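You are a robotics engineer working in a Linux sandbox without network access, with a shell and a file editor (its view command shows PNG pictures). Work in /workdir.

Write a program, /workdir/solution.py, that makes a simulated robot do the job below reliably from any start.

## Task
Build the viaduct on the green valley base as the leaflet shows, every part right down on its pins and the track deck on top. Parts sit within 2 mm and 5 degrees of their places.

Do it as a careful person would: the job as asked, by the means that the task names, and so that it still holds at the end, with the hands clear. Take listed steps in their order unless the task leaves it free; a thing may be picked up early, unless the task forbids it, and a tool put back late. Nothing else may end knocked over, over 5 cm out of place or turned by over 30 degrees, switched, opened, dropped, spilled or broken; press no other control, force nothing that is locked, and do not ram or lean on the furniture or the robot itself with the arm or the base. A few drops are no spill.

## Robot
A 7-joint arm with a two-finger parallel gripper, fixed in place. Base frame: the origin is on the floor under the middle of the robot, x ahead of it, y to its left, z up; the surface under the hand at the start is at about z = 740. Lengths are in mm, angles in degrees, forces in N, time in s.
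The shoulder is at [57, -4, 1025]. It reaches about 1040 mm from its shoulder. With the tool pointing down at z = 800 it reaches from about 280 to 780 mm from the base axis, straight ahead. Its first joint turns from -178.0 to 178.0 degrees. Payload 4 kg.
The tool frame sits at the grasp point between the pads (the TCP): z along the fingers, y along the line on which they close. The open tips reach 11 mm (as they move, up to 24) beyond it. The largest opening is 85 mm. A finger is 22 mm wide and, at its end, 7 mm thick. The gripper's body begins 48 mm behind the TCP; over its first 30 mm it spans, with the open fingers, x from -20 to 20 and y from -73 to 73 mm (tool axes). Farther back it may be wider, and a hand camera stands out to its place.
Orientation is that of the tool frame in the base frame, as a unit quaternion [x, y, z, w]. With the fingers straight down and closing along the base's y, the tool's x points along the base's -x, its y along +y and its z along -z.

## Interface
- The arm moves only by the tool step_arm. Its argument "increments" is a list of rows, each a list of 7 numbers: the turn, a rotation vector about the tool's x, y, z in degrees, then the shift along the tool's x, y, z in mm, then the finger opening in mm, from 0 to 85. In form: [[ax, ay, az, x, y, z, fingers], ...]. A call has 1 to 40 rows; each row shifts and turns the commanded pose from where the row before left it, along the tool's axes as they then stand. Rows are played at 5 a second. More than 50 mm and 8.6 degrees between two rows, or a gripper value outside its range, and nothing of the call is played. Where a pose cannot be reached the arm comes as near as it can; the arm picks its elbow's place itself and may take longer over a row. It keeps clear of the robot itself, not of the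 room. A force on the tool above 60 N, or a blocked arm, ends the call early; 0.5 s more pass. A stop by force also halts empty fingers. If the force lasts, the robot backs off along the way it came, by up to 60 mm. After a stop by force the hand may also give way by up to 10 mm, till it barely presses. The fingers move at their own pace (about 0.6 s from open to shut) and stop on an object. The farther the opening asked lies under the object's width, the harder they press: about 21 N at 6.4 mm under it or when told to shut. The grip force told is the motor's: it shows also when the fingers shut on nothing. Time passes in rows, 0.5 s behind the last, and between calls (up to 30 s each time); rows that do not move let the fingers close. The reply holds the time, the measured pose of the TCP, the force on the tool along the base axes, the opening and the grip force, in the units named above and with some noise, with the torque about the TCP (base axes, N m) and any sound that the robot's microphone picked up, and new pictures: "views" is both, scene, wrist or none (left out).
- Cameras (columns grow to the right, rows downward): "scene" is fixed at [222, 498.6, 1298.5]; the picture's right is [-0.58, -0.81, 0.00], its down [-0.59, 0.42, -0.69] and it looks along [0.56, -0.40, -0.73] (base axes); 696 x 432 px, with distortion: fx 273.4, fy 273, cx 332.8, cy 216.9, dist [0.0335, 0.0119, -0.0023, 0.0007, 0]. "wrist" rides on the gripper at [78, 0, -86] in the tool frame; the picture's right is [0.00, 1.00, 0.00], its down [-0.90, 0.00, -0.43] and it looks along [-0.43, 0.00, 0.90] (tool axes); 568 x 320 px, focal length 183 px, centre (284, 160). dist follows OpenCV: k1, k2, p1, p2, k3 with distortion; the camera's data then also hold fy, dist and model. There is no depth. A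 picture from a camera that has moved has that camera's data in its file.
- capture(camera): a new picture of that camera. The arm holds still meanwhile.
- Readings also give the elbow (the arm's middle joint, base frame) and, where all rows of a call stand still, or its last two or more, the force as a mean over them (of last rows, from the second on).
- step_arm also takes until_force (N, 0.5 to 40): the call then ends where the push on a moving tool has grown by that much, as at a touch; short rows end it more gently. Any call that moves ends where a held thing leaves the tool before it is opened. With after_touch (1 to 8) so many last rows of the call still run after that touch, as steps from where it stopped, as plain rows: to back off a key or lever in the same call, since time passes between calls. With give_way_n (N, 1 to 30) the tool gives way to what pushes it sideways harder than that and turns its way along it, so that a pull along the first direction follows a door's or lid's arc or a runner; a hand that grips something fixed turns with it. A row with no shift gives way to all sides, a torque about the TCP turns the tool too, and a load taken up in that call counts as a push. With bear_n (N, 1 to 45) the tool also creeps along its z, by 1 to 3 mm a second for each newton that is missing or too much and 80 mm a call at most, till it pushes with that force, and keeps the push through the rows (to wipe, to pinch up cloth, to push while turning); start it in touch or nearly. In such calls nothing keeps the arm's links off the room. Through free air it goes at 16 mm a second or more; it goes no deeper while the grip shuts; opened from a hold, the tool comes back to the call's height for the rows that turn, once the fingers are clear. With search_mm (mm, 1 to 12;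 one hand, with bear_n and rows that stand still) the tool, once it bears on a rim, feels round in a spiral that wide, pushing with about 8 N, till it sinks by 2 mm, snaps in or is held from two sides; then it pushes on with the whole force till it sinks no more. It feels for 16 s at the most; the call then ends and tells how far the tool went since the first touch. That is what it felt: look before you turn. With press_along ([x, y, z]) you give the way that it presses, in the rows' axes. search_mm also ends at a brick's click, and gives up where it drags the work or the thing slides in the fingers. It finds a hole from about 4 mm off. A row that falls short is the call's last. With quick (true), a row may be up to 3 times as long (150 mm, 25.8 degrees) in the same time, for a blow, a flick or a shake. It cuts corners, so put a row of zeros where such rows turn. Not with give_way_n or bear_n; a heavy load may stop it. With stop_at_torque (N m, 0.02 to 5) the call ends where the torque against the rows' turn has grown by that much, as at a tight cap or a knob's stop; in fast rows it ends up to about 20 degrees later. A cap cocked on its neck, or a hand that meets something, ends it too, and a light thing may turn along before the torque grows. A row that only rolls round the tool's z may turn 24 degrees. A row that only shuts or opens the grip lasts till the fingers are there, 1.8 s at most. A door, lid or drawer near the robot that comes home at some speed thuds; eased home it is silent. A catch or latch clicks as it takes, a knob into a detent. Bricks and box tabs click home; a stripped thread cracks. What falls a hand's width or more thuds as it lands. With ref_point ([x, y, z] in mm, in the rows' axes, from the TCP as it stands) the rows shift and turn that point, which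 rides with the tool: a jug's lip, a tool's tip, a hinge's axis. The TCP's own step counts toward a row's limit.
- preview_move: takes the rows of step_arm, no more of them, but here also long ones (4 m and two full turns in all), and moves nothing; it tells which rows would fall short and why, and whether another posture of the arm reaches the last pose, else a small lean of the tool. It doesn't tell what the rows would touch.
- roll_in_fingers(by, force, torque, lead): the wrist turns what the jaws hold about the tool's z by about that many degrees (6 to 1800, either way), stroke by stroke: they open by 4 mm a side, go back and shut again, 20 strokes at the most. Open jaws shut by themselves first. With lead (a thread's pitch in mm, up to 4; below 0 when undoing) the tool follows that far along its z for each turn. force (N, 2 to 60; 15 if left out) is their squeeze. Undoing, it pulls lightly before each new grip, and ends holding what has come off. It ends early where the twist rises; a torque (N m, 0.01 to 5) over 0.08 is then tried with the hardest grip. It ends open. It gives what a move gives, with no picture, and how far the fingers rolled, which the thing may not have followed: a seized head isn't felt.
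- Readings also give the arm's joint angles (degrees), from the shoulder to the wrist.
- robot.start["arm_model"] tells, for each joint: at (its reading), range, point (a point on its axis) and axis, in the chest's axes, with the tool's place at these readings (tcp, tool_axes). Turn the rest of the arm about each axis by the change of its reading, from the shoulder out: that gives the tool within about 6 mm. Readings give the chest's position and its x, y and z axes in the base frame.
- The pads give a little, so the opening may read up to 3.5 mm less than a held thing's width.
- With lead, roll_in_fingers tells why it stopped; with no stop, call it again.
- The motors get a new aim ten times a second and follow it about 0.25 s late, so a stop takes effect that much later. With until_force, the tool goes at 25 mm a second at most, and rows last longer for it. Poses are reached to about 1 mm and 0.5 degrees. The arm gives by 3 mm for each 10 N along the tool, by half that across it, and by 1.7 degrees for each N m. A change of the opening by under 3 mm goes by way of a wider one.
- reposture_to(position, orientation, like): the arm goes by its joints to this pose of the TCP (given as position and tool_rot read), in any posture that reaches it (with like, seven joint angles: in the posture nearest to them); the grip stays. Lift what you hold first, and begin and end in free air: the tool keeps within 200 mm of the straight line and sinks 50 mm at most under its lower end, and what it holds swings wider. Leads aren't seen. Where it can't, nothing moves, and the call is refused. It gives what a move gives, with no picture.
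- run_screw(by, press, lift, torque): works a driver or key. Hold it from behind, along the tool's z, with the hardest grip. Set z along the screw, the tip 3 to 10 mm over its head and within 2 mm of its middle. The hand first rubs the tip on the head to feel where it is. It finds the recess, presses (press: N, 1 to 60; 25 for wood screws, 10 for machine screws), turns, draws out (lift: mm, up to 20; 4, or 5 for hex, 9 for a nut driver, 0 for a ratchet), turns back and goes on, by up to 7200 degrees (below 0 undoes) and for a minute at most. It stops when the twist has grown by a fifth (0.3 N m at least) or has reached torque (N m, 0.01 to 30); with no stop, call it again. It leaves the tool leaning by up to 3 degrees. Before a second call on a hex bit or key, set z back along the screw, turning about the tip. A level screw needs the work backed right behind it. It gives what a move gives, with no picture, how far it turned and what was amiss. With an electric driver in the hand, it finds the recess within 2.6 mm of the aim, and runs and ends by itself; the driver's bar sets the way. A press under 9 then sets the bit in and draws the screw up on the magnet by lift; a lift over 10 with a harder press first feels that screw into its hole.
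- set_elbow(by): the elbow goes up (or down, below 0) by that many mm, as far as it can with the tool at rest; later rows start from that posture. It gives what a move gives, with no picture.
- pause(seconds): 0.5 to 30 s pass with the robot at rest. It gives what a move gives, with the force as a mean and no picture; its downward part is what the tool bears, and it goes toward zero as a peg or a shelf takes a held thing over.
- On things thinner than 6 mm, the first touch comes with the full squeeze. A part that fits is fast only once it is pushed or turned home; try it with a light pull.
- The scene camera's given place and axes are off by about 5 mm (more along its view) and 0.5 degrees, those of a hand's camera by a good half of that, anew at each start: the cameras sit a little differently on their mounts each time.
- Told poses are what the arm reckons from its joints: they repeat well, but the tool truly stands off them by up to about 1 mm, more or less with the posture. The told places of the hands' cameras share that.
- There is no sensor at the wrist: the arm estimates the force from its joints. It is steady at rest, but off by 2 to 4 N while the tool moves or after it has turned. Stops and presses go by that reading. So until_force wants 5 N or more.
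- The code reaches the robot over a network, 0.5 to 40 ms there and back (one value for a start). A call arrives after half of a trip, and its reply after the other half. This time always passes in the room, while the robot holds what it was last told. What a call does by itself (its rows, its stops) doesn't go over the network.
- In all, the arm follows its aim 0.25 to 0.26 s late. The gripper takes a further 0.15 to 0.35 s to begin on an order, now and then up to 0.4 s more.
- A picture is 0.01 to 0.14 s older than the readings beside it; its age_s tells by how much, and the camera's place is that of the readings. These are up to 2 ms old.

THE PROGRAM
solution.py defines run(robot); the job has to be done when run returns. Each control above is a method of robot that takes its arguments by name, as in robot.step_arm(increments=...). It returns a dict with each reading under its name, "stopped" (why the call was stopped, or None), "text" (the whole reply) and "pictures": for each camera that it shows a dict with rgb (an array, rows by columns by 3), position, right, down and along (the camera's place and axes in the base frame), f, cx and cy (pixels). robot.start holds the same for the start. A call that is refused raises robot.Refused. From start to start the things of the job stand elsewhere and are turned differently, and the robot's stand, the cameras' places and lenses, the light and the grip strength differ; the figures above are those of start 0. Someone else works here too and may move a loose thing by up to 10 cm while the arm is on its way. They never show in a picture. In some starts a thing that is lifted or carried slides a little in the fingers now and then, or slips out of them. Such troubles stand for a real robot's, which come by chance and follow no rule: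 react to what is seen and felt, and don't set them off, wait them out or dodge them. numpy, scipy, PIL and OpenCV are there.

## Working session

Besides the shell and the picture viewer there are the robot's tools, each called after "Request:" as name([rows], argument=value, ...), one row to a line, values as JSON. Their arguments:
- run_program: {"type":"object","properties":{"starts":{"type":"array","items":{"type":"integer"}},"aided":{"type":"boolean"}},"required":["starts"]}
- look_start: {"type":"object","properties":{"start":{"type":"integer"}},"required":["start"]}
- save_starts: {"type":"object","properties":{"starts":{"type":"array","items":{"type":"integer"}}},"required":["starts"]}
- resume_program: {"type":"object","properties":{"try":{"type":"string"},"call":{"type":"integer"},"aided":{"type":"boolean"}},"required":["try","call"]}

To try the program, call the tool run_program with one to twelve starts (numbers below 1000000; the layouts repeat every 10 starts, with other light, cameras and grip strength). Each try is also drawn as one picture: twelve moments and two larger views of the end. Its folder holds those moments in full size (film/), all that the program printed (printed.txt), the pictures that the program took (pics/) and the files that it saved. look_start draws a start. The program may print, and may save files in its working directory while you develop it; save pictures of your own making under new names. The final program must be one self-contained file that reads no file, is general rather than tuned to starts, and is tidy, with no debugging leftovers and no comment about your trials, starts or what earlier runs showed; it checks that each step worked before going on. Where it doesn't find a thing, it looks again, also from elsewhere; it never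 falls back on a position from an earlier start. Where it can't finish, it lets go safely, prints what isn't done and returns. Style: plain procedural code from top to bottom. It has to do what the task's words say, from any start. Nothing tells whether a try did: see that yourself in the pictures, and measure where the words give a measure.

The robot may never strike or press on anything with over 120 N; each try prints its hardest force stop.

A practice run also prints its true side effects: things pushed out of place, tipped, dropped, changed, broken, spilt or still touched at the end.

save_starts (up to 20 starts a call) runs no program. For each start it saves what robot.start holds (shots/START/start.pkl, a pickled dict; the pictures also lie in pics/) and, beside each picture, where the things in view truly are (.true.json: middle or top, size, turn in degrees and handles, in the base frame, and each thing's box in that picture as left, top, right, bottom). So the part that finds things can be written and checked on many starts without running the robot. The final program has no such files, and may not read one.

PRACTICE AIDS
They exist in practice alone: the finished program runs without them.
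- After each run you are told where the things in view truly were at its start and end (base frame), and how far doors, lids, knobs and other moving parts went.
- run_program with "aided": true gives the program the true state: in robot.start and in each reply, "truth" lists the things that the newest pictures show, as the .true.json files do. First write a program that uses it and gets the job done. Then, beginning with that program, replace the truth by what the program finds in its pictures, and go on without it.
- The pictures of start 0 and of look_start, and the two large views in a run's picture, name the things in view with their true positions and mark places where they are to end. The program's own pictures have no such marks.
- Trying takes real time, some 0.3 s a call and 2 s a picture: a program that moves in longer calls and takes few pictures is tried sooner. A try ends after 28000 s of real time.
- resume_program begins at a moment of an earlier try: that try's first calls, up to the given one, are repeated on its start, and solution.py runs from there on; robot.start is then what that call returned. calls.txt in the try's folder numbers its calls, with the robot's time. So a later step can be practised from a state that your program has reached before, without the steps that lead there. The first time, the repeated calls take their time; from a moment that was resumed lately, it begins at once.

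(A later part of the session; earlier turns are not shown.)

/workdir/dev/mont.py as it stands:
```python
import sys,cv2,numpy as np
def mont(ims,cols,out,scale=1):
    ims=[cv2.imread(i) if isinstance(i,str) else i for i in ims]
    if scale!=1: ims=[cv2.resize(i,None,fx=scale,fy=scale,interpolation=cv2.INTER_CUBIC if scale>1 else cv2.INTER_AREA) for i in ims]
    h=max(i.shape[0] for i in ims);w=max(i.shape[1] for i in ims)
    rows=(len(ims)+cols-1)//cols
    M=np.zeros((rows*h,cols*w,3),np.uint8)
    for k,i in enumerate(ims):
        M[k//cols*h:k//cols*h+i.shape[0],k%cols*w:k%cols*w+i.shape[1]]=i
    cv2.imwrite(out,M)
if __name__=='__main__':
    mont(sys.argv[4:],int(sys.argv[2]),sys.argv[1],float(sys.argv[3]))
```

```bash
cd /workdir; ls runs/027_start92/pics; cat runs/027_start92/calls.txt | cut -c1-200; cat dev/off.py; head -c 1500 runs/027_start92/printed.txt
```

```text
000_scene.json
000_scene.png
000_wrist.json
000_wrist.png
004_wrist.json
004_wrist.png
005_scene.json
005_scene.png
008_wrist.json
008_wrist.png
011_wrist.json
011_wrist.png
014_wrist.json
014_wrist.png
017_wrist.json
017_wrist.png
1 1.8 s step_arm
2 9.9 s reposture_to
3 10.6 s step_arm
4 11.4 s step_arm
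5 19.9 s reposture_to
6 20.7 s step_arm
7 26.1 s reposture_to
8 26.8 s step_arm
9 32.2 s reposture_to
10 32.9 s step_arm
11 38.3 s reposture_to
12 39.0 s step_arm
import pickle,types,os,json,glob,sys,time
from sol import *
import sol
from mont import mont
np.set_printoptions(precision=2,suppress=True,linewidth=190)
def truth(s):
    T={}
    for c in ('scene','wrist'):
        for k in (s%10,s%10+10):
            j=json.load(open(f'/workdir/shots/{k}/pics/000_{c}.true.json'))
            for t in (j if isinstance(j,list) else j.get('things',j)):
                T[(t['name'],)+tuple(np.round(t['centre'])[:2])]=t
    return list(T.values())
def load(s,run=None):
    run=run or sorted(glob.glob(f'/workdir/runs/*_start{s}'))[-1].split('/')[-1][:3]
    log=pickle.load(open(f'/workdir/runs/{run}_start{s}/log.pkl','rb'))
    job=new_job(types.SimpleNamespace(start=log[0][2]))
    f=f'/workdir/tmp/cal_{run}_{s}.pkl'
    v0=[make_view(job,job['reply'],c) for c in job['reply']['pictures']]
    if os.path.exists(f): job.update(pickle.load(open(f,'rb')))
    views=[]
    for n,k,r in log[1:]:
        if isinstance(r,dict) and 'wrist' in (r.get('pictures') or {}):
            views.append(make_view(job,take_in(job,r),'wrist'))
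            if len(views)==4 and job['wood'] is None:
                job["wood"] = np.median([view["wood"] for view in views], axis=0)
                for view in views: sort_colours(job, view, job["wood"])
                spot_base(job,views);find_walls(job,views)
            if len(views)==(12 if run=='007' else 14): break
    if not os.path.exists(f):
        calibrate(job,views)
        pickle.dump({k:job[k] for k in ('table','mount','calibrated','wood','walls','front','middle')},open(f,'wb'))
    return job,views,v0
def bgr(v): return np.ascontiguousarray(v['rgb'][...,::-1].clip(0,255).astype(np.uint8))
if __name__=='__main__':
    print(truth(0)[:3])
    for s in [0,1,2,3,4,5,6,7,8,19]:
        job,views,v0=load(s);print(s,len(truth(s)),job['table'],job['wood'])
        if s in(0,):
            mont([bgr(v) for v in views],3,'../tmp/a.png',.8)
def draw(v,things,sc=2,others=[],col=(0,255,255)):
    im=cv2.resize(bgr(v),None,fx=sc,fy=sc,interpolation=cv2.INTER_CUBIC)
    m,e=seen_edges(v,things,blockers(things+others))
    for a,b in zip(project(v,m+(e-m)*.5),project(v,m-(e-m)*.5)):
        cv2.line(im,tuple((((a+.5)*sc-.5)*16).astype(int).tolist()),tuple((((b+.5)*sc-.5)*16).astype(int).tolist()),col,1,cv2.LINE_AA,4)
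    return im
KIND={'stone abutment':'abutment','pier footing':'footing','short stone pier':'short pier','medium stone pier':'medium pier','tall stone pier':'tall pier','pier cap':'cap','girder span':'girder','track deck':'deck'}
def true_things(s,z=740):
    out=[]
    for t in truth(s):
        if t['name'] in KIND and not any(length(o['pose'][:2,3]-t['centre'][:2])<3 for o in out): out.append(dict(kind=KIND[t['name']],pose=flat_pose(*t['centre'][:2],z,t['yaw'])))
    return out
def pp(T): return np.r_[T[:3,3],heading(T[:3,0])]
def crop(im,v,p,sc=1,r=45):
    c=(project(v,np.array(p,float))*sc).round().astype(int).clip(-999,9999);return cv2.getRectSubPix(im,(2*r*sc,2*r*sc),(float(c[0]),float(c[1])))
def gray(x): return np.repeat((x*255).astype(np.uint8)[...,None],3,2)

def emb(job):
    import base64,zlib
    return base64.b64encode(zlib.compress(job if isinstance(job,bytes) else pickle.dumps({k: v for k, v in job.items() if k not in ('robot', 'reply', 'hand points', 'dbg', 'dbg2')}))).decode()
def getlog(r): return pickle.load(open(f'/workdir/runs/{r}/log.pkl','rb'))
def getview(job,log,i,c='wrist'): return make_view(job,take_in(job,log[i][2]),c)
def getjob(a):
    r,i=a.split(':'); J=pickle.load(open(f'../runs/{r}/jobs.pkl','rb')); job=pickle.loads(J[max(k for k in J if k<=int(i))]); job['hand points']={}; job.setdefault('misses',0); job.setdefault('begun',set()); job.setdefault('tried',[]); job.setdefault('random',np.random.default_rng(0)); job.setdefault('foreign',pickle.loads(J[min(J)])['clutter']); return job
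def topview(job,c,R=170,sc=1.3,tool=None,op=0):
    F=inverse(job['front']); c=moved(F,c); n=int(2*R*sc); im=np.full((n,n,3),255,np.uint8)
    px=lambda p:((moved(F,p)[...,:2]-c[:2])*(1,-1)*sc+n/2).astype(np.int32)
    g=lattice(range(n),range(n)); P=moved(job['front'],np.c_[(g[:,1]-n/2)/sc+c[0],-(g[:,0]-n/2)/sc+c[1],0*g[:,0]])
    im[(wall_distance(job,P)<0).reshape(n,n)]=(255,200,200); im[(np.abs(length(P[:,:2])%100)<1).reshape(n,n)]=(200,200,200)
    for b in job['clutter']: cv2.fillConvexPoly(im,cv2.convexHull(px(b['corners'])),(0,160,255))
    for t in known_things(job):
        for b in bodies_at(SHAPES[t['kind']]['bodies'],t['pose']): cv2.polylines(im,[cv2.convexHull(px(b['corners']))],True,(0,0,0))
    if tool is not None:
        for p in np.concatenate(hand_points(job,op)):
            q=moved(tool,p)
            if q[2]<job['table']+125: cv2.circle(im,tuple(px(q).tolist()),1,(0,0,255) if q[2]<job['table']+62 else (0,200,0))
    return im
[12]   route 0 None
[12]   route 0 None
[12]   route 0 None
[12]   route 0 None
[12]   route 0 None
[12]   route 0 None
[12]   route 0 None
[12]   route 0 None
The valley base was not found.
Not done: the abutment at -190 mm from the middle of the base.
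Not done: the abutment at 190 mm from the middle of the base.
Not done: the footing at -90 mm from the middle of the base.
Not done: the footing at 0 mm from the middle of the base.
Not done: the footing at 90 mm from the middle of the base.
Not done: the short pier at -90 mm from the middle of the base.
Not done: the tall pier at 0 mm from the middle of the base.
Not done: the medium pier at 90 mm from the middle of the base.
Not done: the cap at -90 mm from the middle of the base.
Not done: the cap at 0 mm from the middle of the base.
Not done: the cap at 90 mm from the middle of the base.
Not done: the girder at -135 mm from the middle of the base.
Not done: the girder at -45 mm from the middle of the base.
Not done: the girder at 45 mm from the middle of the base.
Not done: the girder at 135 mm from the middle of the base.
Not done: the deck at 0 mm from the middle of the base.
real 41 cpu 10 pics 7
                                                                                                                                                                                                                                                                                                                                         
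```

View /workdir/runs/027_start92/film.png

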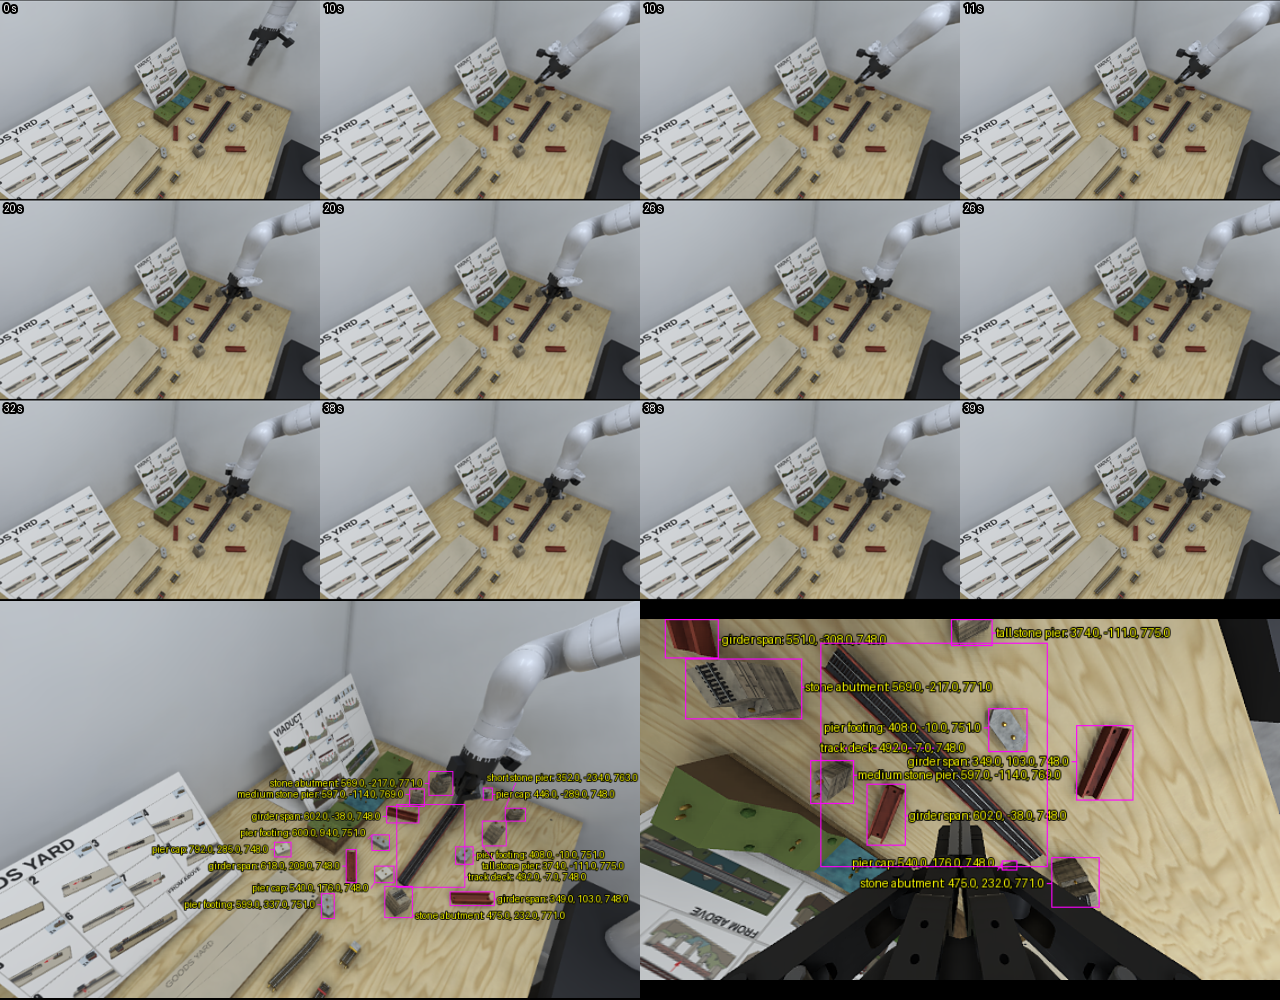

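```bash
cd /workdir; cat src/s9_run.py
```

```text
# ---------------------------------------------------------------- keeping track of the parts

def note(job, *a): a[0] == "STEP" and "_keep" in globals() and _keep(job); print(f"[{len(globals().get('_LOG', [])) - 1}]", *[np.round(x, 2) if isinstance(x, (float, np.floating)) else x for x in a])  # DBG
def dd(a, b): e = inverse(a) @ b; return np.r_[e[:3, 3], turn_of(e)]  # DBG
def all_but(things, *left_out):
    return [thing for thing in things if not any(thing is other for other in left_out)]


def lose(job, thing, place):
    """Notes that a part is no longer where it was thought to be, and where to look for it."""
    job["loose"] = all_but(job["loose"], thing)
    job["lost at"].append(np.array([*place[:2], job["table"]]))


def looks_gone(job, thing, views):
    """Whether the views show neither the colour nor the edges of a part at its place."""
    others = all_but(known_things(job), thing)
    return (colour_share(thing, others, views, unseen=1.0) < 0.55
            and fit_edges([thing], others, views, level_moves(1.5, 1))[1] < 0.62)


def forget_gone(job, views):
    """Drops the loose parts whose places the views show empty, and tells whether there were any."""
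    gone = [thing for thing in job["loose"] if looks_gone(job, thing, views)]
    for thing in gone:
        note(job, "GONE", thing["kind"], middle_of(thing), colour_share(thing, all_but(known_things(job), thing), views, unseen=1.0))  # DBG
        lose(job, thing, middle_of(thing))
    return bool(gone)


def close_views(job, views, thing):
    return [view for view in nearest_views(job, views, middle_of(thing)[None])
            if length(view["camera"][:3, 3] - middle_of(thing)) < 380]


def review(job, views):
    """Checks the loose parts and finds those that have moved. Gives the ones only glimpsed."""
    forget_gone(job, views)
    for thing in list(job["loose"]):
        near = close_views(job, views, thing)
        if len(near) > 1:
            fit = refitted(job, near, thing, [level_moves(2, turn_for(thing, 3))])
            if 0 < fit["trust"] < max(least_trust(job), 0.75 * thing["trust"]):
                note(job, "MOVED", thing["kind"], middle_of(thing), thing["trust"], fit["trust"])  # DBG
                lose(job, thing, middle_of(thing))
    count = len(job["loose"])
    find_parts(job, views, True)
    return [thing for thing in job["loose"][count:] if len(close_views(job, views, thing)) < 3]


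def look_round(job, place):
    """Pictures of a place from above and from four sides."""
    views = []
    for offset in ((0, 0), (-90, -70), (-90, 70), (90, 70), (90, -70)):
        target = place + job["front"][:3, :2] @ offset
        tilt = np.interp(length(target[:2]), (400, 800), (0, 20))
        wished = vantage(job, target, heading(place), tilt, 250)
        target += (off_the_walls(job, wished) - wished)[:3, 3]
        views += look_at(job, target, heading(place), tilt, 250)
    return views


def look_closer(job, thing):
    """Finds a part anew in pictures that centre on it. If they tell nothing, it keeps its pose."""
    views = look_round(job, np.array([*middle_of(thing)[:2], job["table"]]))
    lose(job, thing, middle_of(thing))
    review(job, views)
    if (thing["kind"] in missing_kinds(job)
            and not (place_is_taken(job, thing) or looks_gone(job, thing, views))):
        job["loose"].append(thing)
    note(job, "closer", len(views), missing_kinds(job), [(t["kind"], middle_of(t), t["pose"][2, :3], round(t["trust"], 2)) for t in job["loose"][-1:]])  # DBG


def search(job, kind):
    """Looks for lost parts where they were last seen and, if that fails, all over."""
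    if not job["lost at"] and any(thing["kind"] == kind for thing in job["loose"]):
        return
    shut_empty(job)
    glimpsed = []
    for _ in range(4):
        if job["lost at"] and missing_kinds(job):
            glimpsed += review(job, look_round(job, job["lost at"].pop(0)))
            note(job, "searched", len(glimpsed), missing_kinds(job), [(t["kind"], middle_of(t), t["pose"][2, :3], round(t["trust"], 2)) for t in job["loose"][-1:]])  # DBG
    if missing_kinds(job):
        views = survey(job)
        glimpsed += review(job, views)
        map_clutter(job, views)
        note(job, "surveyed", len(views), missing_kinds(job), [(t["kind"], middle_of(t), t["pose"][2, :3], round(t["trust"], 2)) for t in job["loose"][-1:]])  # DBG
    for thing in glimpsed:
        look_closer(job, thing)
    check_open_seats(job)


# ---------------------------------------------------------------- checking the work

def sight_work(job, view, others):
    """The small change of pose that lays the base, and what stands on it, on this picture."""
    moves = np.diag([1, 1, 1, 0, 0, 0.15])[[0, 1, 2, 5]]
    return fit_edges([job["base"]] + job["built"], others, [view], moves)[0]


def is_seated(thing):
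    """Whether a part was seen at its seat with each corner at its proper height."""
    corners = SHAPES[thing["kind"]]["corners"]
    errors = moved(thing["pose"], corners) - moved(thing["seat"], corners)
    return (thing["trust"] > 0.8 * LEAST_TRUST and np.abs(errors[:, 2]).max() < 2.0
            and length(errors.mean(0)[:2]) < 2.5)


def measure_at_seat(job, thing, views, moves):
    """Fits a part near its seat, in views that are lined up on the rest of the work."""
    thing["pose"] = thing["seat"]
    others = all_but(known_things(job), thing)
    views = [dict(view, camera=inverse(sight_work(job, view, [thing])) @ view["camera"])
             for view in views]
    for some_moves in moves:
        change, share, _ = fit_edges([thing], others, views, some_moves)
        thing["pose"] = change @ thing["pose"]
    thing["trust"] = share * colour_share(thing, others, views)
    note(job, "  seated?", thing["kind"].split()[-1], dd(thing["seat"], thing["pose"]), is_seated(thing), share, thing["trust"])  # DBG


def try_on_girders(job, deck, views):
    """Takes the deck to lie loose on top of the girders if that suits the views better."""
    fits = [dict(deck)]
    for x, yaw in lattice(around(24, 24), around(15, 3)):
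        deck["pose"] = deck["seat"] @ flat_pose(x, 0, 7, yaw)
        fits.append(refitted(job, views, deck, [level_moves(14, 2), any_moves(deck, 1)]))
    deck.update(max((fit for fit in fits if fit["pose"][2, 3] > deck["seat"][2, 3] - 2),
                    key=lambda fit: fit["trust"]))
    note(job, "  on girders?", dd(deck["seat"], deck["pose"]), deck["trust"])  # DBG


def inspect(job, thing):
    """Measures a part at its seat from near by, from the side and from above."""
    shape, away = SHAPES[thing["kind"]], heading(job["front"][:3, 1])
    to_end = 0.45 * shape["size"][0] * job["front"][:3, 0]
    shut_empty(job)
    views = []
    for side, tilt in itertools.product((-1, 1), (55, 20)):
        point = moved(thing["seat"], shape["middle"]) + side * to_end
        views += look_at(job, point, away + 15 * side, tilt, 170)
    all_ways = np.diag([1.5] * 3 + [turn_for(thing, 4)] * 3)
    measure_at_seat(job, thing, views, [np.diag([6, 6, 10, 0, 0, 0])[:3], all_ways, all_ways])
    if thing["kind"] == "deck" and not is_seated(thing):
        try_on_girders(job, thing, views)


def check_seat(job, thing, views):
    """Counts a part as built if it is seen to sit; else it is loose where it lies, or lost."""
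    job["built"] = all_but(job["built"], thing)
    job["loose"] = all_but(job["loose"], thing) + [thing]
    measure_at_seat(job, thing, views, [level_moves(3, turn_for(thing, 3))])
    if thing["kind"] == "deck" or thing["trust"] < 0.5 or not is_seated(thing):
        inspect(job, thing)
    if is_seated(thing):
        job["loose"] = all_but(job["loose"], thing)
        job["built"].append(thing)
    elif thing["trust"] < LEAST_TRUST:
        lose(job, thing, thing["seat"][:3, 3])


def check_open_seats(job):
    """Looks whether parts that are nowhere to be found are at their seats after all."""
    for step in steps_left(job):
        if step in job["begun"] and step[0] in missing_kinds(job):
            check_seat(job, {"kind": step[0], "step": step, "seat": seat_of(job, step)}, [])
    job["lost at"] = []


def check_work(job):
    """Looks along the viaduct from its side and checks each part of it again."""
    away = heading(job["front"][:3, 1])
    shut_empty(job)
    views = []
    for x in (-150, -50, 50, 150):
        views += look_at(job, moved(job["front"], (x, 0, 65)), away, 55, 210)
    note(job, "CHECK", len(views))  # DBG
    for thing in list(job["built"]):
        near = [view for view in views if length(view["camera"][:3, 3] - middle_of(thing)) < 290]
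        if near:
            check_seat(job, thing, near)


# ---------------------------------------------------------------- handling

TOUCH, PUSH = 8.0, 15.0
LONG_PARTS = ("girder", "deck")


def feel_to(job, goal, force=TOUCH):
    """Moves the tool slowly till it is there or touches something, and gives the height left."""
    step = 3 if length(goal[:3, 3] - job["tool"][:3, 3]) < 40 else 5
    slide(job, goal, step=step, until_force=force)
    return job["tool"][2, 3] - goal[2, 3]


def rise(job):
    """Lifts the hand, gently at first, over the loose parts."""
    slide(job, hover(job["tool"], 12), step=6)
    height = moved(job["tool"], hand_points(job, 0)[0])[:, 2].min() - job["table"]
    slide(job, hover(job["tool"], max((88 if job["held"] else 102) - height, 40)), step=20)


def let_go(job, opening):
    set_grip(job, opening)
    job["held"] = None
    rise(job)


def holds(job):
    """Whether the part is still in the fingers; one that has slipped out is noted as lost."""
    if job["held"] and job["reply"]["stopped"]:
        set_grip(job, 0)
    if job["held"] and job["opening"] < 0.5 * job["gripped"]["width"]:
        note(job, "SLIPPED", job["tool"][:3, 3])  # DBG
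        lose(job, job["held"], tip_of(job["tool"]))
        job["held"] = None
    return bool(job["held"])


def backed_off(job, tool):
    """A pose over the loose parts from which the camera sees what is to be gripped."""
    things = obstacles(job)
    height = max(job["table"] + 95 - tip_of(tool)[2], 50)
    for share in (1, 0.5, 0):
        shift = tool[:3, 2] * (1, 1, 0) * share * height / tool[2, 2]
        above = hover(pose(shift) @ tool, height)
        if best_posture(job, above) and room_at(job, things, above) > 10:
            break
    return above


def sight_part(job, thing):
    """Looks closely at a loose part. Gives the change of its pose, or None if things have moved."""
    view = snap(job)
    if forget_gone(job, [view]):
        return None
    change, share, amount = fit_edges([thing], all_but(known_things(job), thing), [view],
                                      level_moves(4, turn_for(thing, 5)))
    note(job, "  look", dd(thing["pose"], change @ thing["pose"])[[0, 1, 5]], share)  # DBG
    if amount and share < least_trust(job):
        lose(job, thing, middle_of(thing))
        return None
    thing["pose"] = change @ thing["pose"]
    return change


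def squared(in_hand, planned):
    """A part's pose in the hand once the pads have centred it and turned it flat against them."""
    error = in_hand @ inverse(planned)
    x, _, z = moved(error, (0, 0, 15)) - (0, 0, 15)
    return pose((x, 0, z)) @ turned_about(planned, (0, 0, 15), (0, turn_of(error)[1], 0))


def edge_patterns(view, clouds):
    """For each cloud of points, the strength and direction of the picture's edges at them."""
    edges = edge_field(view)
    patterns = np.array([ndimage.map_coordinates(edges, project(view, points).T[::-1], order=1)
                         for points in clouds])
    return unit(patterns - patterns.sum(1, keepdims=True) / max(patterns.shape[1], 1))


def grip_record(job, view):
    """How the part sits and looks between the fingers before it is lifted."""
    part = dict(job["held"], pose=view["tool"] @ job["in hand"])
    planes = blockers(all_but(known_things(job), job["held"]) + [part])
    points = moved(part["pose"], skin_points(SHAPES[part["kind"]]["bodies"], 1.2))
    points = points[length(points - view["camera"][:3, 3]) < 200]
    points = points[in_sight(view, planes, points)]
    return {"in hand": job["in hand"], "width": job["opening"],
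            "points": moved(inverse(view["tool"]), points),
            "edges": edge_patterns(view, [points])[0]}


def slid_by(job, view):
    """How far the part has slid down since it was gripped, or None if it has moved otherwise."""
    def likeness(tools):
        clouds = [moved(tool, job["gripped"]["points"]) for tool in tools]
        return (edge_patterns(view, clouds) @ job["gripped"]["edges"].conj()).real

    drops = np.arange(-8, 10, 0.25)
    straight = likeness([raised(view["tool"], -drop) for drop in drops])
    askew = likeness([raised(view["tool"], -drop)
                      @ turned_about(pose((x, 0, 0)), (x, 0, 15), (0, tilt, 0))
                      for drop, x, tilt in lattice(range(-3, 9), around(3, 1.5), (-10, -5, 5, 10))])
    note(job, "  slide", drops[straight.argmax()], straight.max(), askew.max())  # DBG
    return drops[straight.argmax()] if straight.max() > max(0.42, askew.max() - 0.05) else None


def measure_in_hand(job, view):
    """Finds how the part sits in the fingers now, and tells whether it can be fitted so."""
    drop = slid_by(job, view)
    if drop is None or (abs(drop) > 1 and job["held"]["kind"] in LONG_PARTS):
        return False
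    part = dict(job["held"], pose=raised(view["tool"], -drop) @ job["gripped"]["in hand"])
    change, share, _ = fit_edges([part], [], [view], level_moves(1.5, turn_for(part, 1)))
    error = inverse(part["pose"]) @ change @ part["pose"]
    note(job, "  hand", dd(np.eye(4), error)[[0, 1, 5]], share)  # DBG
    half_error = pose(error[:3, 3] / 2, turn_of(error) / 2)
    job["in hand"] = inverse(view["tool"]) @ part["pose"] @ half_error
    return share > least_trust(job)


def reach_for(job, plan):
    """Looks closely at the part and lowers the fingers to it. Tells whether they are there."""
    thing = plan["thing"]
    set_grip(job, plan["opening"])
    change = sight_part(job, thing) if travel(job, backed_off(job, plan["pick"])) else None
    if change is None:
        note(job, "NO PICK")  # DBG
        return False
    goal = change @ plan["pick"]
    if feel_to(job, raised(goal, 30)) < 3 and feel_to(job, goal) < 3:
        return True
    note(job, "BAD REACH", dd(goal, job["tool"]), job["reply"]["contact_force"])  # DBG
    back_away(job, plan)
    return False


def back_away(job, plan):
    """Leaves a part that was not where, or not as, it was expected."""
    let_go(job, plan["opening"])
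    lose(job, plan["thing"], middle_of(plan["thing"]))
    job["misses"] += 1


def shove(job, plan):
    feel_to(job, pose(plan["shove"]) @ job["tool"])
    rise(job)
    lose(job, plan["thing"], middle_of(plan["thing"]) + plan["shove"])


def draw_out(job):
    """Draws the held part out toward the robot if it lies under the girders."""
    corners = SHAPES[job["held"]["kind"]]["corners"]
    x, y, z = moved(inverse(job["front"]) @ job["held"]["pose"], corners).T
    spanned = any(thing["kind"] == "girder" for thing in job["built"])
    if spanned and y.min() < 20 and y.max() > -20 and z.mean() < 80 and abs(x.mean()) < 170:
        feel_to(job, raised(job["tool"], 8))
        feel_to(job, pose(-(y.max() + 22) * job["front"][:3, 1]) @ job["tool"])


def pick(job, plan, squarely):
    """Grips the part that is between the fingers, lifts it and tells whether it is held."""
    set_grip(job, 0)
    view = snap(job)
    note(job, "  grip", job["opening"], plan["width"])  # DBG
    if not (0.8 if squarely else 0.6) * plan["width"] < job["opening"] < plan["width"] + 4:
        note(job, "BAD GRIP")  # DBG
        back_away(job, plan)
        return False
    in_hand = inverse(job["tool"]) @ plan["thing"]["pose"]
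    job["held"] = plan["thing"]
    job["in hand"] = squared(in_hand, plan["in hand"]) if squarely else in_hand
    job["gripped"] = grip_record(job, view)
    draw_out(job)
    rise(job)
    return holds(job)


def carry(job, goal):
    """Takes the held part to a pose and tells whether it has arrived there."""
    for _ in range(2):
        arrived = travel(job, goal)
        if not holds(job):
            return False
        if arrived:
            return True
        note(job, "NO WAY")  # DBG
    return False


def park(job, plan):
    """Sets the held part down at a free spot and looks how it has come to lie."""
    thing = job["held"]
    if carry(job, hover(plan["place"], 85)):
        slide(job, raised(plan["place"], 40), step=15)
        feel_to(job, raised(plan["place"], -1.5))
        note(job, "parked", (job["tool"] - plan["place"])[2, 3])  # DBG
        thing["pose"] = job["tool"] @ job["in hand"]
        let_go(job, plan["release"])
        shut_empty(job)
        look_closer(job, thing)


def lower_on(job, seat):
    """Lowers the held part on a seat by feel and gives how far above the seat it comes to rest.

    Girders and the deck go down a little aside, clear of what stands at one of their ends. A part
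    that sticks on the tapers of its pins is pushed on.
    """
    def tool_at(aside, height):
        shifted = pose(aside * job["base"]["pose"][:3, 0] + 6 * UP) @ seat
        leaned = leaned_into_reach(shifted @ inverse(job["in hand"]), shifted[:3, 3])[0]
        return raised(leaned, height - 6)

    def height():
        return (job["tool"] @ job["in hand"] - seat)[2, 3]

    kind, aside = job["held"]["kind"], 0.0
    if kind == "deck":
        feel_to(job, tool_at(2, -4))
        if height() > 4.3:
            return height()
        aside = -0.5
        feel_to(job, tool_at(aside, height()))
    elif kind == "girder" and sum(step[0] == kind for step in steps_left(job)) > 1:
        feel_to(job, tool_at(2.5, 10))
        feel_to(job, tool_at(0, 7))
    feel_to(job, tool_at(aside, -5))
    if kind not in LONG_PARTS and 2 < height() < 7.3:
        note(job, "  PUSH", height())  # DBG
        feel_to(job, raised(job["tool"], -height() - 3), PUSH)
        if not measure_in_hand(job, snap(job)):
            return np.inf
    return height()


def fit_on(job, plan, step):
    """Lowers the held part on its pins, trying a little to the sides if it doesn't go down."""
    thing = job["held"]
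    thing.update(seat=plan["goal"], step=step)
    job["begun"].add(step)
    for attempt in range(4) if carry(job, hover(plan["place"], 30)) else ():
        view = snap(job)
        if not (holds(job) and measure_in_hand(job, view)):
            break
        in_fingers = dict(thing, pose=view["tool"] @ job["in hand"])
        seat = sight_work(job, view, [in_fingers]) @ plan["goal"]
        seat[2, 3] = plan["goal"][2, 3]
        spread = min(0.8 + 0.15 * job["misses"], 2.4) if attempt else 0.0
        nudge = moved(flat_pose(0, 0, 0, 137.5 * job["misses"]), (spread, 0, 0))
        height = lower_on(job, pose(nudge) @ seat)
        note(job, "  lowered", nudge[:2], height, dd(plan["goal"], job["tool"] @ job["in hand"]), job["reply"]["contact_force"])  # DBG
        if not holds(job):
            break
        if -3.5 < height < 2:
            set_grip(job, plan["release"])
            job["held"] = None
            break
        job["misses"] += 1
        slide(job, hover(job["tool"], 30 + (plan["place"] - job["tool"])[2, 3]), step=8)
    if not job["held"] and length((job["tool"] - plan["place"])[:2, 3]) < 40:
        rise(job)
        check_seat(job, thing, [snap(job)])


def put_aside(job):
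    """Gets rid of a part that could not be fitted: at a free spot, or else on what is under it."""
    for plan in plans_to_put_down(job) if holds(job) else ():
        if job["held"]:
            park(job, plan)
    if job["held"]:
        feel_to(job, raised(job["tool"], job["table"] - tip_of(job["tool"])[2]))
        lose(job, job["held"], tip_of(job["tool"]))
        let_go(job, min(job["opening"] + 8, 85))


# ---------------------------------------------------------------- the job

MOST_MOVES_FOR_A_STEP = 18


def new_job(robot):
    """All that is known of the robot, the room and the parts."""
    job = {"robot": robot, "grip": 85.0, "hand points": {}, "random": np.random.default_rng(0),
           "table": 740.0, "middle": np.array([470.0, 0.0]), "calibrated": False, "wood": None,
           "walls": [], "foreign": [], "base": None, "built": [], "loose": [], "held": None,
           "lost at": [], "surveys": 0, "begun": set(), "tried": [], "misses": 0}
    job["clutter"] = [block((-1500, 1500), (-1500, 1500), (0, job["table"] + 100))]
    take_in(job, robot.start)
    job["mount"] = inverse(job["tool"]) @ told_pose(robot.start["pictures"]["wrist"])
    return job


def take_stock(job):
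    """Finds the base, the walls and the parts, and tells whether building can begin."""
    set_grip(job, 0)
    for _ in range(3) if seek_base(job) else ():
        views = survey(job)
        if calibrate(job, views) and place_base(job, views):
            find_parts(job, views, False)
            map_clutter(job, views)
            note(job, "stock", missing_kinds(job), job["table"], job["mount"][:3, 3], dd(np.eye(4), job["base"]["pose"]), min(t["trust"] for t in job["loose"]))  # DBG
            return True
    return False


def make_move(job, step):
    """Does one thing toward a step. Parts that can't be got at are looked for anew."""
    search(job, step[0])
    move, plan = plan_step(job, step)
    note(job, "STEP", step[:2], move, plan and (plan["thing"]["kind"], middle_of(plan["thing"])[:2].round(), plan["thing"]["pose"][2, :3].round(1), round(plan["cost"], 1)))  # DBG
    if not move:
        job["loose"] = [thing for thing in job["loose"] if thing["kind"] != step[0]]
        job["misses"] += 1
        return
    job["tried"].append(plan["pick"])
    if not reach_for(job, plan):
        return
    if move == "shove":
        shove(job, plan)
    elif move == "park" and pick(job, plan, False):
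        park(job, plan)
    elif move == "fit" and pick(job, plan, True):
        fit_on(job, plan, step)
    put_aside(job)
    if job["built"] and (step in steps_left(job) or not steps_left(job)):
        check_work(job)


def build(job):
    """Works through the leaflet until it is done or one step has had all its tries."""
    moves = {step: 0 for step in LEAFLET}
    while steps_left(job):
        step = steps_left(job)[0]
        if moves[step] == MOST_MOVES_FOR_A_STEP:
            break
        if moves[step] == 0:
            job.update(misses=0, tried=[])
        moves[step] += 1
        make_move(job, step)


def run(robot):
    job = new_job(robot)
    if take_stock(job):
        build(job)
        travel(job, tool_pose([*job["middle"], job["table"] + 220], heading(job["middle"]), 0))
    else:
        print("The valley base was not found.")
    for kind, x, *_ in steps_left(job):
        print(f"Not done: the {kind} at {x} mm from the middle of the base.")
    if not steps_left(job):
        print("The viaduct is built.")
```

```bash
cd /workdir; cat src/s5_fit.py src/s7_find.py
```

```text
# ---------------------------------------------------------------- fitting shapes to pictures

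PROFILE_STEP = 0.5
RESTRAINT = 0.6


def middle_of(thing):
    return moved(thing["pose"], SHAPES[thing["kind"]]["middle"])


def bulk_of(kind):
    return [body for body in SHAPES[kind]["bodies"] if not body["is_pin"]]


def blockers(things):
    """The face planes of the things' bodies, packed for is_hidden()."""
    return np.array([np.resize(body["planes"], (8, 4)) @ inverse(thing["pose"])
                     for thing in things for body in bulk_of(thing["kind"])]).reshape(-1, 8, 4)


def is_hidden(planes, points, eye):
    """For each point, whether one of the bodies lies between it and the eye."""
    at_point = np.einsum("bpk,nk->nbp", planes[..., :3], points) + planes[..., 3] + 0.2
    change = at_point - (planes[..., :3] @ eye + planes[..., 3] + 0.2)
    crossing = at_point / np.where(change == 0, 1e-9, change)
    enters = np.where(change >= 0, crossing, 0).max(2, initial=0)
    leaves = np.where(change < 0, crossing, 1).min(2, initial=1)
    return (enters < leaves).any(1)


def in_sight(view, planes, points):
    shown = look_up(view["clear"], project(view, points), False)
    shown[shown] = ~is_hidden(planes, points[shown], view["camera"][:3, 3])
    return shown


def seen_edges(view, things, planes):
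    """The middles and ends of those edge pieces of the things that a view shows."""
    middles, ends = [], []
    for thing in things:
        edges = SHAPES[thing["kind"]]["edges"]
        to_eye = moved(inverse(thing["pose"]), view["camera"][:3, 3]) - edges[:, :3]
        one, other = ((to_eye * edges[:, k:k + 3]).sum(1) > 0 for k in (6, 9))
        edges = edges[np.where(edges[:, 12] > 0, one ^ other, one | other)]
        middles.append(moved(thing["pose"], edges[:, :3]))
        ends.append(moved(thing["pose"], edges[:, :3] + edges[:, 3:6]))
    middles, ends = np.concatenate(middles), np.concatenate(ends)
    shown = in_sight(view, planes, middles)
    return middles[shown], ends[shown]


def edge_profiles(view, pixels, along, across, steps):
    """Across each piece, step by step: how strong an edge lies there, and exactly where."""
    offsets = PROFILE_STEP * np.arange(-steps - 5, steps + 6)
    line = pixels[:, None] + across[:, None] * offsets[:, None]
    colour = np.mean([cv2.remap(view["rgb"], np.float32(line + share * along[:, None]), None,
                                cv2.INTER_CUBIC, borderMode=cv2.BORDER_REPLICATE)
                      for share in around(0.8, 0.3)], axis=0)
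    level = ndimage.gaussian_filter1d(colour, 6, axis=1) + 6
    change = ndimage.gaussian_filter1d(colour, 1.4, axis=1, order=1) / PROFILE_STEP
    in_light = (change * unit(level)).sum(-1)
    size = np.sqrt(9 * (change ** 2).sum(-1) - 8.5 * in_light ** 2)
    before, after = np.roll(size, 1, 1), np.roll(size, -1, 1)
    is_peak = (size >= before) & (size > after) & look_up(view["clear"], line, False)
    bend = np.maximum(4 * size - 2 * (before + after), 1e-6)
    where = offsets + PROFILE_STEP * (after - before) / bend
    strength = is_peak * size ** 2 / (size ** 2 + (0.05 * length(level)) ** 2)
    return strength[:, 5:-5], np.where(is_peak, where, offsets)[:, 5:-5]


def measure_edges(things, planes, views, moves, steps):
    """For all seen edge pieces: weight, shift in pixels for each move, and the edges near by."""
    pivot = middle_of(things[0])
    rows = []
    for view in views:
        middles, ends = seen_edges(view, things, planes)
        if len(middles):
            pixels = project(view, middles)
            along = project(view, ends) - pixels
            across = unit(along[:, ::-1] * (-1, 1))
            speeds = moves[:, None, :3] + np.cross(np.radians(moves[:, None, 3:]), middles - pivot)
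            shifts = ((project(view, middles + speeds / 100) - pixels) * across).sum(-1).T * 100
            rows.append((np.minimum(length(along), 5) / 3, shifts,
                         *edge_profiles(view, pixels, along, across, steps)))
    return [np.concatenate(column) for column in zip(*rows)]


def best_on_grid(weights, shifts, strength):
    """The amounts of the moves, each within -1 and 1, that lay the most pieces on edges."""
    spans = np.minimum(np.abs(shifts).max(0), 15) + 0.01
    spacing = max(0.8, (np.prod(2 * spans + 1) / 4000) ** (1 / len(spans)))
    amounts = lattice(*[around(1, spacing / span) for span in spans])
    near = ndimage.gaussian_filter1d(ndimage.maximum_filter1d(strength, 3, axis=1),
                                     1.2 * spacing, axis=1) * weights[:, None]
    places = PROFILE_STEP * (np.arange(near.shape[1]) - near.shape[1] // 2)
    scores = sum(np.interp(amounts @ shift, places, row, 0, 0) for shift, row in zip(shifts, near))
    return amounts[(scores * (1 - 0.03 * length(amounts))).argmax()]


def best_near_by(weights, shifts, strength, where, reach, so_far):
    """The further amounts of the moves that lay the pieces best on the nearest edges."""
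    nearest = (np.arange(len(where)), (strength * np.exp(-(where / reach) ** 2)).argmax(1))
    amounts = np.zeros(shifts.shape[1])
    for tolerance in reach * np.array([1, 0.6, 0.4, 0.3, 0.3]):
        misses = (shifts @ amounts - where[nearest]) / tolerance
        pull = shifts.T * weights * strength[nearest] / (1 + misses ** 2)
        amounts = np.linalg.solve(pull @ shifts + RESTRAINT * np.eye(len(amounts)),
                                  pull @ where[nearest] - RESTRAINT * so_far)
    return amounts


def fit_edges(things, others, views, moves):
    """Moves the things as one until their edges lie on those in the views.

    Each move is a shift and a turn about the first thing's middle, as large as is to be searched.
    Gives the change of pose, the share of the edges that the pictures bear out, and their amount.
    """
    change, moves, so_far = np.eye(4), np.array(moves, float), 0.0
    for steps, reach in ((30, None), (6, 1.8), (4, 1.2), (4, 1.0)):
        placed = [dict(thing, pose=change @ thing["pose"]) for thing in things]
        measured = measure_edges(placed, blockers(placed + others), views, moves, steps)
        if not measured or len(measured[0]) < 6:
            return np.eye(4), 0.0, 0.0
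        weights, shifts, strength, where = measured
        amounts = best_near_by(*measured, reach, so_far) if reach else best_on_grid(*measured[:3])
        so_far, move = so_far + amounts, amounts @ moves
        change = pose(move[:3]) @ turned_about(change, middle_of(placed[0]), move[3:])
    borne_out = (strength * np.exp(-(where - (shifts @ amounts)[:, None]) ** 2)).max(1)
    return change, np.average(borne_out, weights=weights), weights.sum()


def level_moves(shift, turn):
    return np.diag([shift, shift, 0, 0, 0, turn])[[0, 1, 5]]


def any_moves(thing, shift):
    """Moves every way, each of which takes the ends of a part about that far."""
    axes, size = thing["pose"][:3, :3].T, SHAPES[thing["kind"]]["size"]
    turns = np.degrees(2 * shift / np.sqrt(size @ size - size ** 2))
    return np.block([[shift * axes, 0 * axes], [0 * axes, turns[:, None] * axes]])


def turn_for(thing, shift):
    """The turn that shifts one end of a part by so much against the other."""
    return np.degrees(shift / SHAPES[thing["kind"]]["size"].max())


def track_on_top(views, deck):
    """How well the views show the dark track on the deck's top and red steel on its underside."""
    points = lattice(around(160, 20), (-3, 3), (0, 10))
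    agrees = [[1.0]]
    for view in views:
        shown = points[in_sight(view, blockers([deck]), moved(deck["pose"], points))]
        red = look_up(view["colours"]["red"], project(view, moved(deck["pose"], shown)))
        agrees.append(np.where(shown[:, 2] > 0, 1 - red, red))
    return np.concatenate(agrees).mean()


def colour_share(thing, others, views, unseen=0.0):
    """How much of what the views show of a thing has its colour.

    A grey face that is in shade takes on the tint of the table, so mere shade counts for it too.
    """
    shape, planes = SHAPES[thing["kind"]], blockers([thing] + others)
    inset = shape["size"] / 2 - 3
    skin, inner = (moved(thing["pose"], points) for points in (
        shape["skin"], np.clip(shape["skin"], shape["middle"] - inset, shape["middle"] + inset)))
    values = []
    for view in views:
        if length(view["camera"][:3, 3] - middle_of(thing)) < 450:
            pixels = project(view, inner[in_sight(view, planes, skin)])
            own, shade = (look_up(view["colours"][name], pixels)
                          for name in (shape["colour"], "shade"))
            values.extend(np.maximum(own, 0.7 * shade) if shape["colour"] == "grey" else own)
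    if len(values) <= 0.2 * len(skin):
        return unseen
    track = track_on_top(views, thing) if thing["kind"] == "deck" else 1.0
    return np.mean(values) * ramp(track, -0.7, 0.7)


# ---------------------------------------------------------------- finding the parts

CELL = 3.0
PATCH_HEIGHT = 7.0
LEAST_TRUST = 0.45


def missing_kinds(job):
    kinds = [kind for kind, *_ in LEAFLET]
    for thing in job["built"] + job["loose"]:
        kinds.remove(thing["kind"])
    return kinds


def place_base(job, views):
    """Fits the base to the views, whichever way round it stands."""
    fits = []
    for yaw in (0, 180):
        base = {"kind": "base", "pose": job["front"] @ flat_pose(0, 0, 0, yaw)}
        base["pose"][2, 3] = job["table"]
        for moves in (level_moves(20, 3), level_moves(3, 0.5)):
            change, share, _ = fit_edges([base], [], views, moves)
            base["pose"] = change @ base["pose"]
        fits.append((share, yaw, base))
    share, yaw, base = max(fits)
    if share > 0.4:
        job.update(base=base, front=base["pose"] @ flat_pose(0, 0, 0, yaw))
        find_walls(job, views)
    return share > 0.4


def ground_height(job, points):
    """The height of the table or the base under each point."""
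    x, y, _ = np.moveaxis(moved(inverse(job["base"]["pose"]), points), -1, 0)
    return job["table"] + np.interp(x, VALLEY_X, VALLEY_Z, 0, 0) * (np.abs(y) < VALLEY_HALF_WIDTH)


def known_bulk(job):
    return [body for thing in job["built"] + job["loose"]
            for body in bodies_at(bulk_of(thing["kind"]), thing["pose"])]


def mark_unknown(job, view):
    """Marks the pixels that show neither the hand nor a known part, and how much each tells."""
    pixels = np.stack(np.indices(view["clear"].shape)[::-1], -1)
    ground = on_level(view, pixels.reshape(-1, 2), job["table"])
    before_wall = (wall_distance(job, ground) < 4).reshape(view["clear"].shape)
    view["unknown"] = view["clear"] & ~outline_mask(view, known_bulk(job), np.eye(4), 2)
    view["telling"] = np.float32(view["unknown"] * np.where(before_wall, 0.2, 1))
    view["clues"] = {}


def over_the_ground(job):
    """A grid of points a little above the table, the base and the known parts."""
    grid = table_grid(job, np.arange(-520, 520, CELL), np.arange(-540, 160, CELL))
    points, bodies = grid.reshape(-1, 3), known_bulk(job)
    points[:, 2] = ground_height(job, points) + PATCH_HEIGHT
    buried = np.arange(len(points))
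    while len(buried):
        buried = buried[inside_any(bodies, points[buried] - (PATCH_HEIGHT - 1) * UP)]
        points[buried] += 2 * UP
    return points.reshape(grid.shape)


def patches(job, views, colour):
    """Groups of points just above the ground where all views show something unknown."""
    grid = over_the_ground(job)
    points = grid.reshape(-1, 3)
    base = blockers([job["base"]])
    filled, empty = np.zeros((2, len(points)))
    looks = []
    for view in views:
        mark_unknown(job, view)
        pixels = project(view, points)
        nearness = ramp(length(points - view["camera"][:3, 3]), 700, 350)
        weight = look_up(view["unknown"], pixels) * nearness
        likeness = look_up(view["colours"][colour], pixels)
        filled += weight * likeness
        looks.append(weight * (1 - likeness))
    likely = (filled > 1.5) & (wall_distance(job, points) > 8)
    for view, look in zip(views, looks):
        empty[likely] += look[likely] * ~is_hidden(base, points[likely], view["camera"][:3, 3])
    solid_cells = (likely & (empty < 0.22 * filled)).reshape(grid.shape[:2])
    labels, count = ndimage.label(ndimage.binary_opening(solid_cells, np.ones((3, 3))))
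    return [grid[labels == label] for label in range(1, count + 1)]


def edge_field(view):
    """The picture's edges as complex numbers: their strength and twice their normal's angle."""
    level = np.log(cv2.GaussianBlur(view["rgb"], (0, 0), 0.8) + 6)
    down, right = np.gradient(3 * level - 2 * level.mean(-1, keepdims=True), axis=(0, 1))
    edges = ((right + 1j * down) ** 2).sum(-1)
    return edges / (np.abs(edges) + 0.08 ** 2 + ndimage.gaussian_filter(np.abs(edges), 1.5))


def clues(view, colour):
    """For each pixel, how well a part of this colour may cover it, and the edge that it shows."""
    if colour not in view["clues"]:
        likeness, telling = view["colours"][colour], view["telling"]
        outside = ndimage.distance_transform_edt((likeness < 0.5) & (telling > 0))
        edges = ndimage.gaussian_filter(edge_field(view) * view["unknown"], 1.2)
        layers = [0.5 * likeness * telling - np.minimum(outside, 12) / 4, edges.real, edges.imag]
        view["clues"][colour] = np.float32(np.stack(layers, -1))
    return view["clues"][colour]


def rough_scores(views, kind, frames):
    """For each of many poses of a part, how well its edges agree with the clues."""
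    shape = SHAPES[kind]
    edges = shape["main edges"][np.linspace(0, len(shape["main edges"]) - 1, 60).astype(int)]
    points = np.concatenate([edges[:, :3], edges[:, :3] + unit(edges[:, 3:6])])
    points = np.float32(np.c_[points, np.ones(len(points))])
    scores = np.zeros(len(frames))
    for view in views:
        in_camera = inverse(view["camera"]) @ frames
        x, y, z = np.float32(in_camera[:, :3].swapaxes(0, 1)) @ points.T
        flat = (x + 1j * y) / np.maximum(z, 1) * np.float32(view["focal"][0])
        pixels, along = flat[:, :60] + complex(*view["centre"]), flat[:, 60:] - flat[:, :60]
        seen = cv2.remap(clues(view, shape["colour"]), pixels.real.copy(), pixels.imag.copy(),
                         cv2.INTER_LINEAR)
        eyes = -np.einsum("nij,ni->nj", in_camera[:, :3, :3], in_camera[:, :3, 3])
        one, other = (eyes @ normals.T > (normals * edges[:, :3]).sum(1)
                      for normals in (edges[:, 6:9], edges[:, 9:12]))
        along = along ** 2 / (np.abs(along) ** 2 + 0.02)
        crossing = seen[..., 1] * along.real + seen[..., 2] * along.imag
        scores += (seen[..., 0] - 4 * crossing * (one | other)).mean(1)
    return scores


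def many_poses(positions, turns):
    frames = np.tile(np.eye(4), (len(turns), 1, 1))
    frames[:, :3, :3] = Rotation.from_rotvec(turns).as_matrix()
    frames[:, :3, 3] = positions
    return frames


def sunk_by(job, corners):
    """How far a part with these corners lies in the table or the base; grazing it doesn't count."""
    inward = 4 * unit(corners.mean(-2, keepdims=True) - corners)
    return (ground_height(job, corners + inward) - corners[..., 2]).max(-1)


def shaken(job, kind, frames, amount, any_way_up):
    """The poses, each moved at random by about that many mm, but not into the ground."""
    shape = SHAPES[kind]
    shifts, turns = job["random"].normal(0, amount, (2, len(frames), 3))
    if not any_way_up:
        shifts[:, 2] = turns[:, :2] = 0
    turns /= np.sqrt(shape["size"] @ shape["size"] - shape["size"] ** 2) / 2
    frames = frames @ many_poses(shape["middle"] + shifts, turns) @ pose(-shape["middle"])
    corners = shape["corners"] @ frames[:, :3, :3].swapaxes(1, 2) + frames[:, None, :3, 3]
    sunk = sunk_by(job, corners)
    frames[:, 2, 3] += np.maximum(sunk, 0) if any_way_up else sunk
    return frames


def first_guesses(job, kind, patch, any_way_up):
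    """Many poses in which a part rests on the ground and covers some of a patch."""
    shape, random = SHAPES[kind], job["random"]
    rests = np.repeat(shape["rests"] if any_way_up else shape["rests"][:1], 1500, axis=0)
    places = patch[random.integers(len(patch), size=len(rests))] - PATCH_HEIGHT * UP
    frames = many_poses(places, np.outer(random.uniform(0, 2 * np.pi, len(rests)), UP)) @ rests
    offsets = random.uniform(-0.4, 0.4, (len(rests), 3)) * shape["size"]
    frames[:, :2, 3] += np.einsum("nij,nj->ni", frames[:, :2, :3], offsets)
    return shaken(job, kind, frames, 4, any_way_up)


def climb(job, views, kind, frames, amounts, any_way_up):
    """Betters each pose by random steps of these sizes. Gives the poses, the best first."""
    for amount in amounts:
        copies = np.tile(frames, (15, 1, 1))
        tries = np.concatenate([frames, shaken(job, kind, copies, amount, any_way_up)])
        scores = rough_scores(views, kind, tries).reshape(-1, len(frames))
        frames = tries[scores.argmax(0) * len(frames) + np.arange(len(frames))]
    return frames[np.argsort(-scores.max(0))]


def refitted(job, views, thing, moves):
    """The part with its edges laid on the views, their amount and the trust in the fit."""
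    others = all_but(known_things(job), thing)
    for some_moves in moves:
        change, share, amount = fit_edges([thing], others, views, some_moves)
        thing = dict(thing, pose=change @ thing["pose"])
    return dict(thing, amount=amount, trust=share * colour_share(thing, others, views))


def may_lean(job, thing):
    """How likely a leaning pose is: it has to be out of the ground and propped by something."""
    shape = SHAPES[thing["kind"]]
    if sunk_by(job, moved(thing["pose"], shape["corners"])) > 3:
        return 0.6
    return 0.94 if clearance(obstacles(job), moved(thing["pose"], shape["skin"])) < 3 else 0.82


def merit(views, thing):
    """How much of the unknown in the views a fitted part explains."""
    covered = 0.0
    for view in views:
        inside = outline_mask(view, bulk_of(thing["kind"]), thing["pose"])
        likeness = view["colours"][SHAPES[thing["kind"]]["colour"]]
        covered += (2 * likeness[inside] - 1) @ view["telling"][inside]
    return covered + 30 * thing["amount"] * (thing["trust"] - 0.4)


def settle(job, views, thing):
    """Fits a part as lying flat on the ground or, if that is worse, as leaning."""
    shape, frame = SHAPES[thing["kind"]], thing["pose"]
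    rest = max(shape["rests"], key=lambda rest: rest[2, :3] @ frame[2, :3])
    flat = flat_pose(*middle_of(thing)[:2], ground_height(job, middle_of(thing)),
                     heading((frame @ inverse(rest))[:3, 0])) @ rest
    fit = refitted(job, views, dict(thing, pose=flat), [level_moves(3, turn_for(thing, 6))])
    if not np.allclose(flat, frame):
        leaning = refitted(job, views, thing, [any_moves(thing, 1.5)] * 2)
        leaning["trust"] *= may_lean(job, leaning)
        fit = max(fit, leaning, key=lambda fit: fit["trust"])
    return dict(fit, merit=merit(views, fit))


def fit_patch(job, views, patch, kind, any_way_up):
    """The part of this kind that explains a patch best."""
    middle = SHAPES[kind]["middle"]
    frames = first_guesses(job, kind, patch, any_way_up)
    frames = frames[np.argsort(-rough_scores(views, kind, frames))[:len(frames) // 100]]
    best = climb(job, views, kind, frames,
                 np.geomspace(6, 0.8, 18 if any_way_up else 8), any_way_up)[0]
    turns = Rotation.create_group("O" if any_way_up else "C4").as_rotvec()
    frames = climb(job, views, kind, best @ many_poses(middle, turns) @ pose(-middle),
                   np.geomspace(2, 0.4, 12 if any_way_up else 5), any_way_up)
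    return max((settle(job, views, {"kind": kind, "pose": frame}) for frame in frames[:8]),
               key=lambda thing: thing["merit"])


def nearest_views(job, views, points):
    """The few nearest views in which neither the hand nor the base hides most of the points."""
    planes = blockers([job["base"]])
    return sorted((view for view in views if in_sight(view, planes, points).mean() > 0.5),
                  key=lambda view: length(view["camera"][:3, 3] - points.mean(0)))[:6]


def name_patch(job, views, patch, any_way_up):
    """The missing parts that a patch may show, the likeliest first."""
    views = nearest_views(job, views, patch[::7])
    span = 2 * length(patch - patch.mean(0)).max()
    least, most = (0.15, np.inf) if any_way_up else (0.3, 2.6)
    fits = []
    for kind in sorted(set(missing_kinds(job))) if views else ():
        shape = SHAPES[kind]
        likeness = np.mean([look_up(view["colours"][shape["colour"]], project(view, patch))
                            for view in views])
        if likeness > least and least < span / length(shape["size"]) < most:
            fits += [fit_patch(job, views, patch, kind, way) for way in {False, any_way_up}]
    return sorted(fits, key=lambda thing: -thing["merit"])


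def place_is_taken(job, thing):
    """Whether a part would lie in a known one, or where a thing that is not of the kit lies."""
    middle, skin = middle_of(thing), moved(thing["pose"], SHAPES[thing["kind"]]["skin"])
    return (any(depth_outside(body, skin).min() < -3.5 for body in known_bulk(job))
            or any(length(middle_of(other) - middle) < 10 for other in job["built"] + job["loose"])
            or any(depth_outside(body, middle) < 6 for body in job["foreign"]))


def least_trust(job):
    return LEAST_TRUST - 0.02 * min(job["misses"], 5)


def find_parts(job, views, any_way_up):
    """Adds the missing parts that the views show to the loose ones."""
    while missing_kinds(job):
        named = [name_patch(job, views, patch, any_way_up) for patch in patches(job, views, "part")
                 if inside_any(job["foreign"], patch).mean() < 0.9]
        count = len(job["loose"])
        for thing in sorted((fits[0] for fits in named if fits), key=lambda thing: -thing["trust"]):
            if (thing["trust"] > least_trust(job) and thing["kind"] in missing_kinds(job)
                    and not place_is_taken(job, thing)):
                job["loose"].append(thing)
        job.setdefault("dbg", []).append(named)  # DBG
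        if len(job["loose"]) == count:
            break


def map_clutter(job, views):
    """Covers whatever else lies on the table with low blocks that the hand keeps out of."""
    tile = 12.0
    job["clutter"] = []
    known = obstacles(job)
    cells = np.concatenate([np.zeros((0, 3)), *patches(job, views, "not table")])
    tiles = np.unique(np.floor(moved(inverse(job["front"]), cells)[:, :2] / tile), axis=0) * tile
    strips = []
    for x, y in tiles:
        centre = moved(job["front"], [(x + tile / 2, y + tile / 2, 7)])
        if clearance(known, centre) > 20 and wall_distance(job, centre)[0] > 30:
            if strips and strips[-1][0] == x and strips[-1][2] >= y - tile:
                strips[-1][2] = y + tile
            else:
                strips.append([x, y, y + tile])
    blocks = [block((x, x + tile), ys, (0, 30)) for x, *ys in strips]
    job["clutter"] = bodies_at(blocks, job["front"])
    if not missing_kinds(job):
        job["foreign"] = job["foreign"] or job["clutter"]
```

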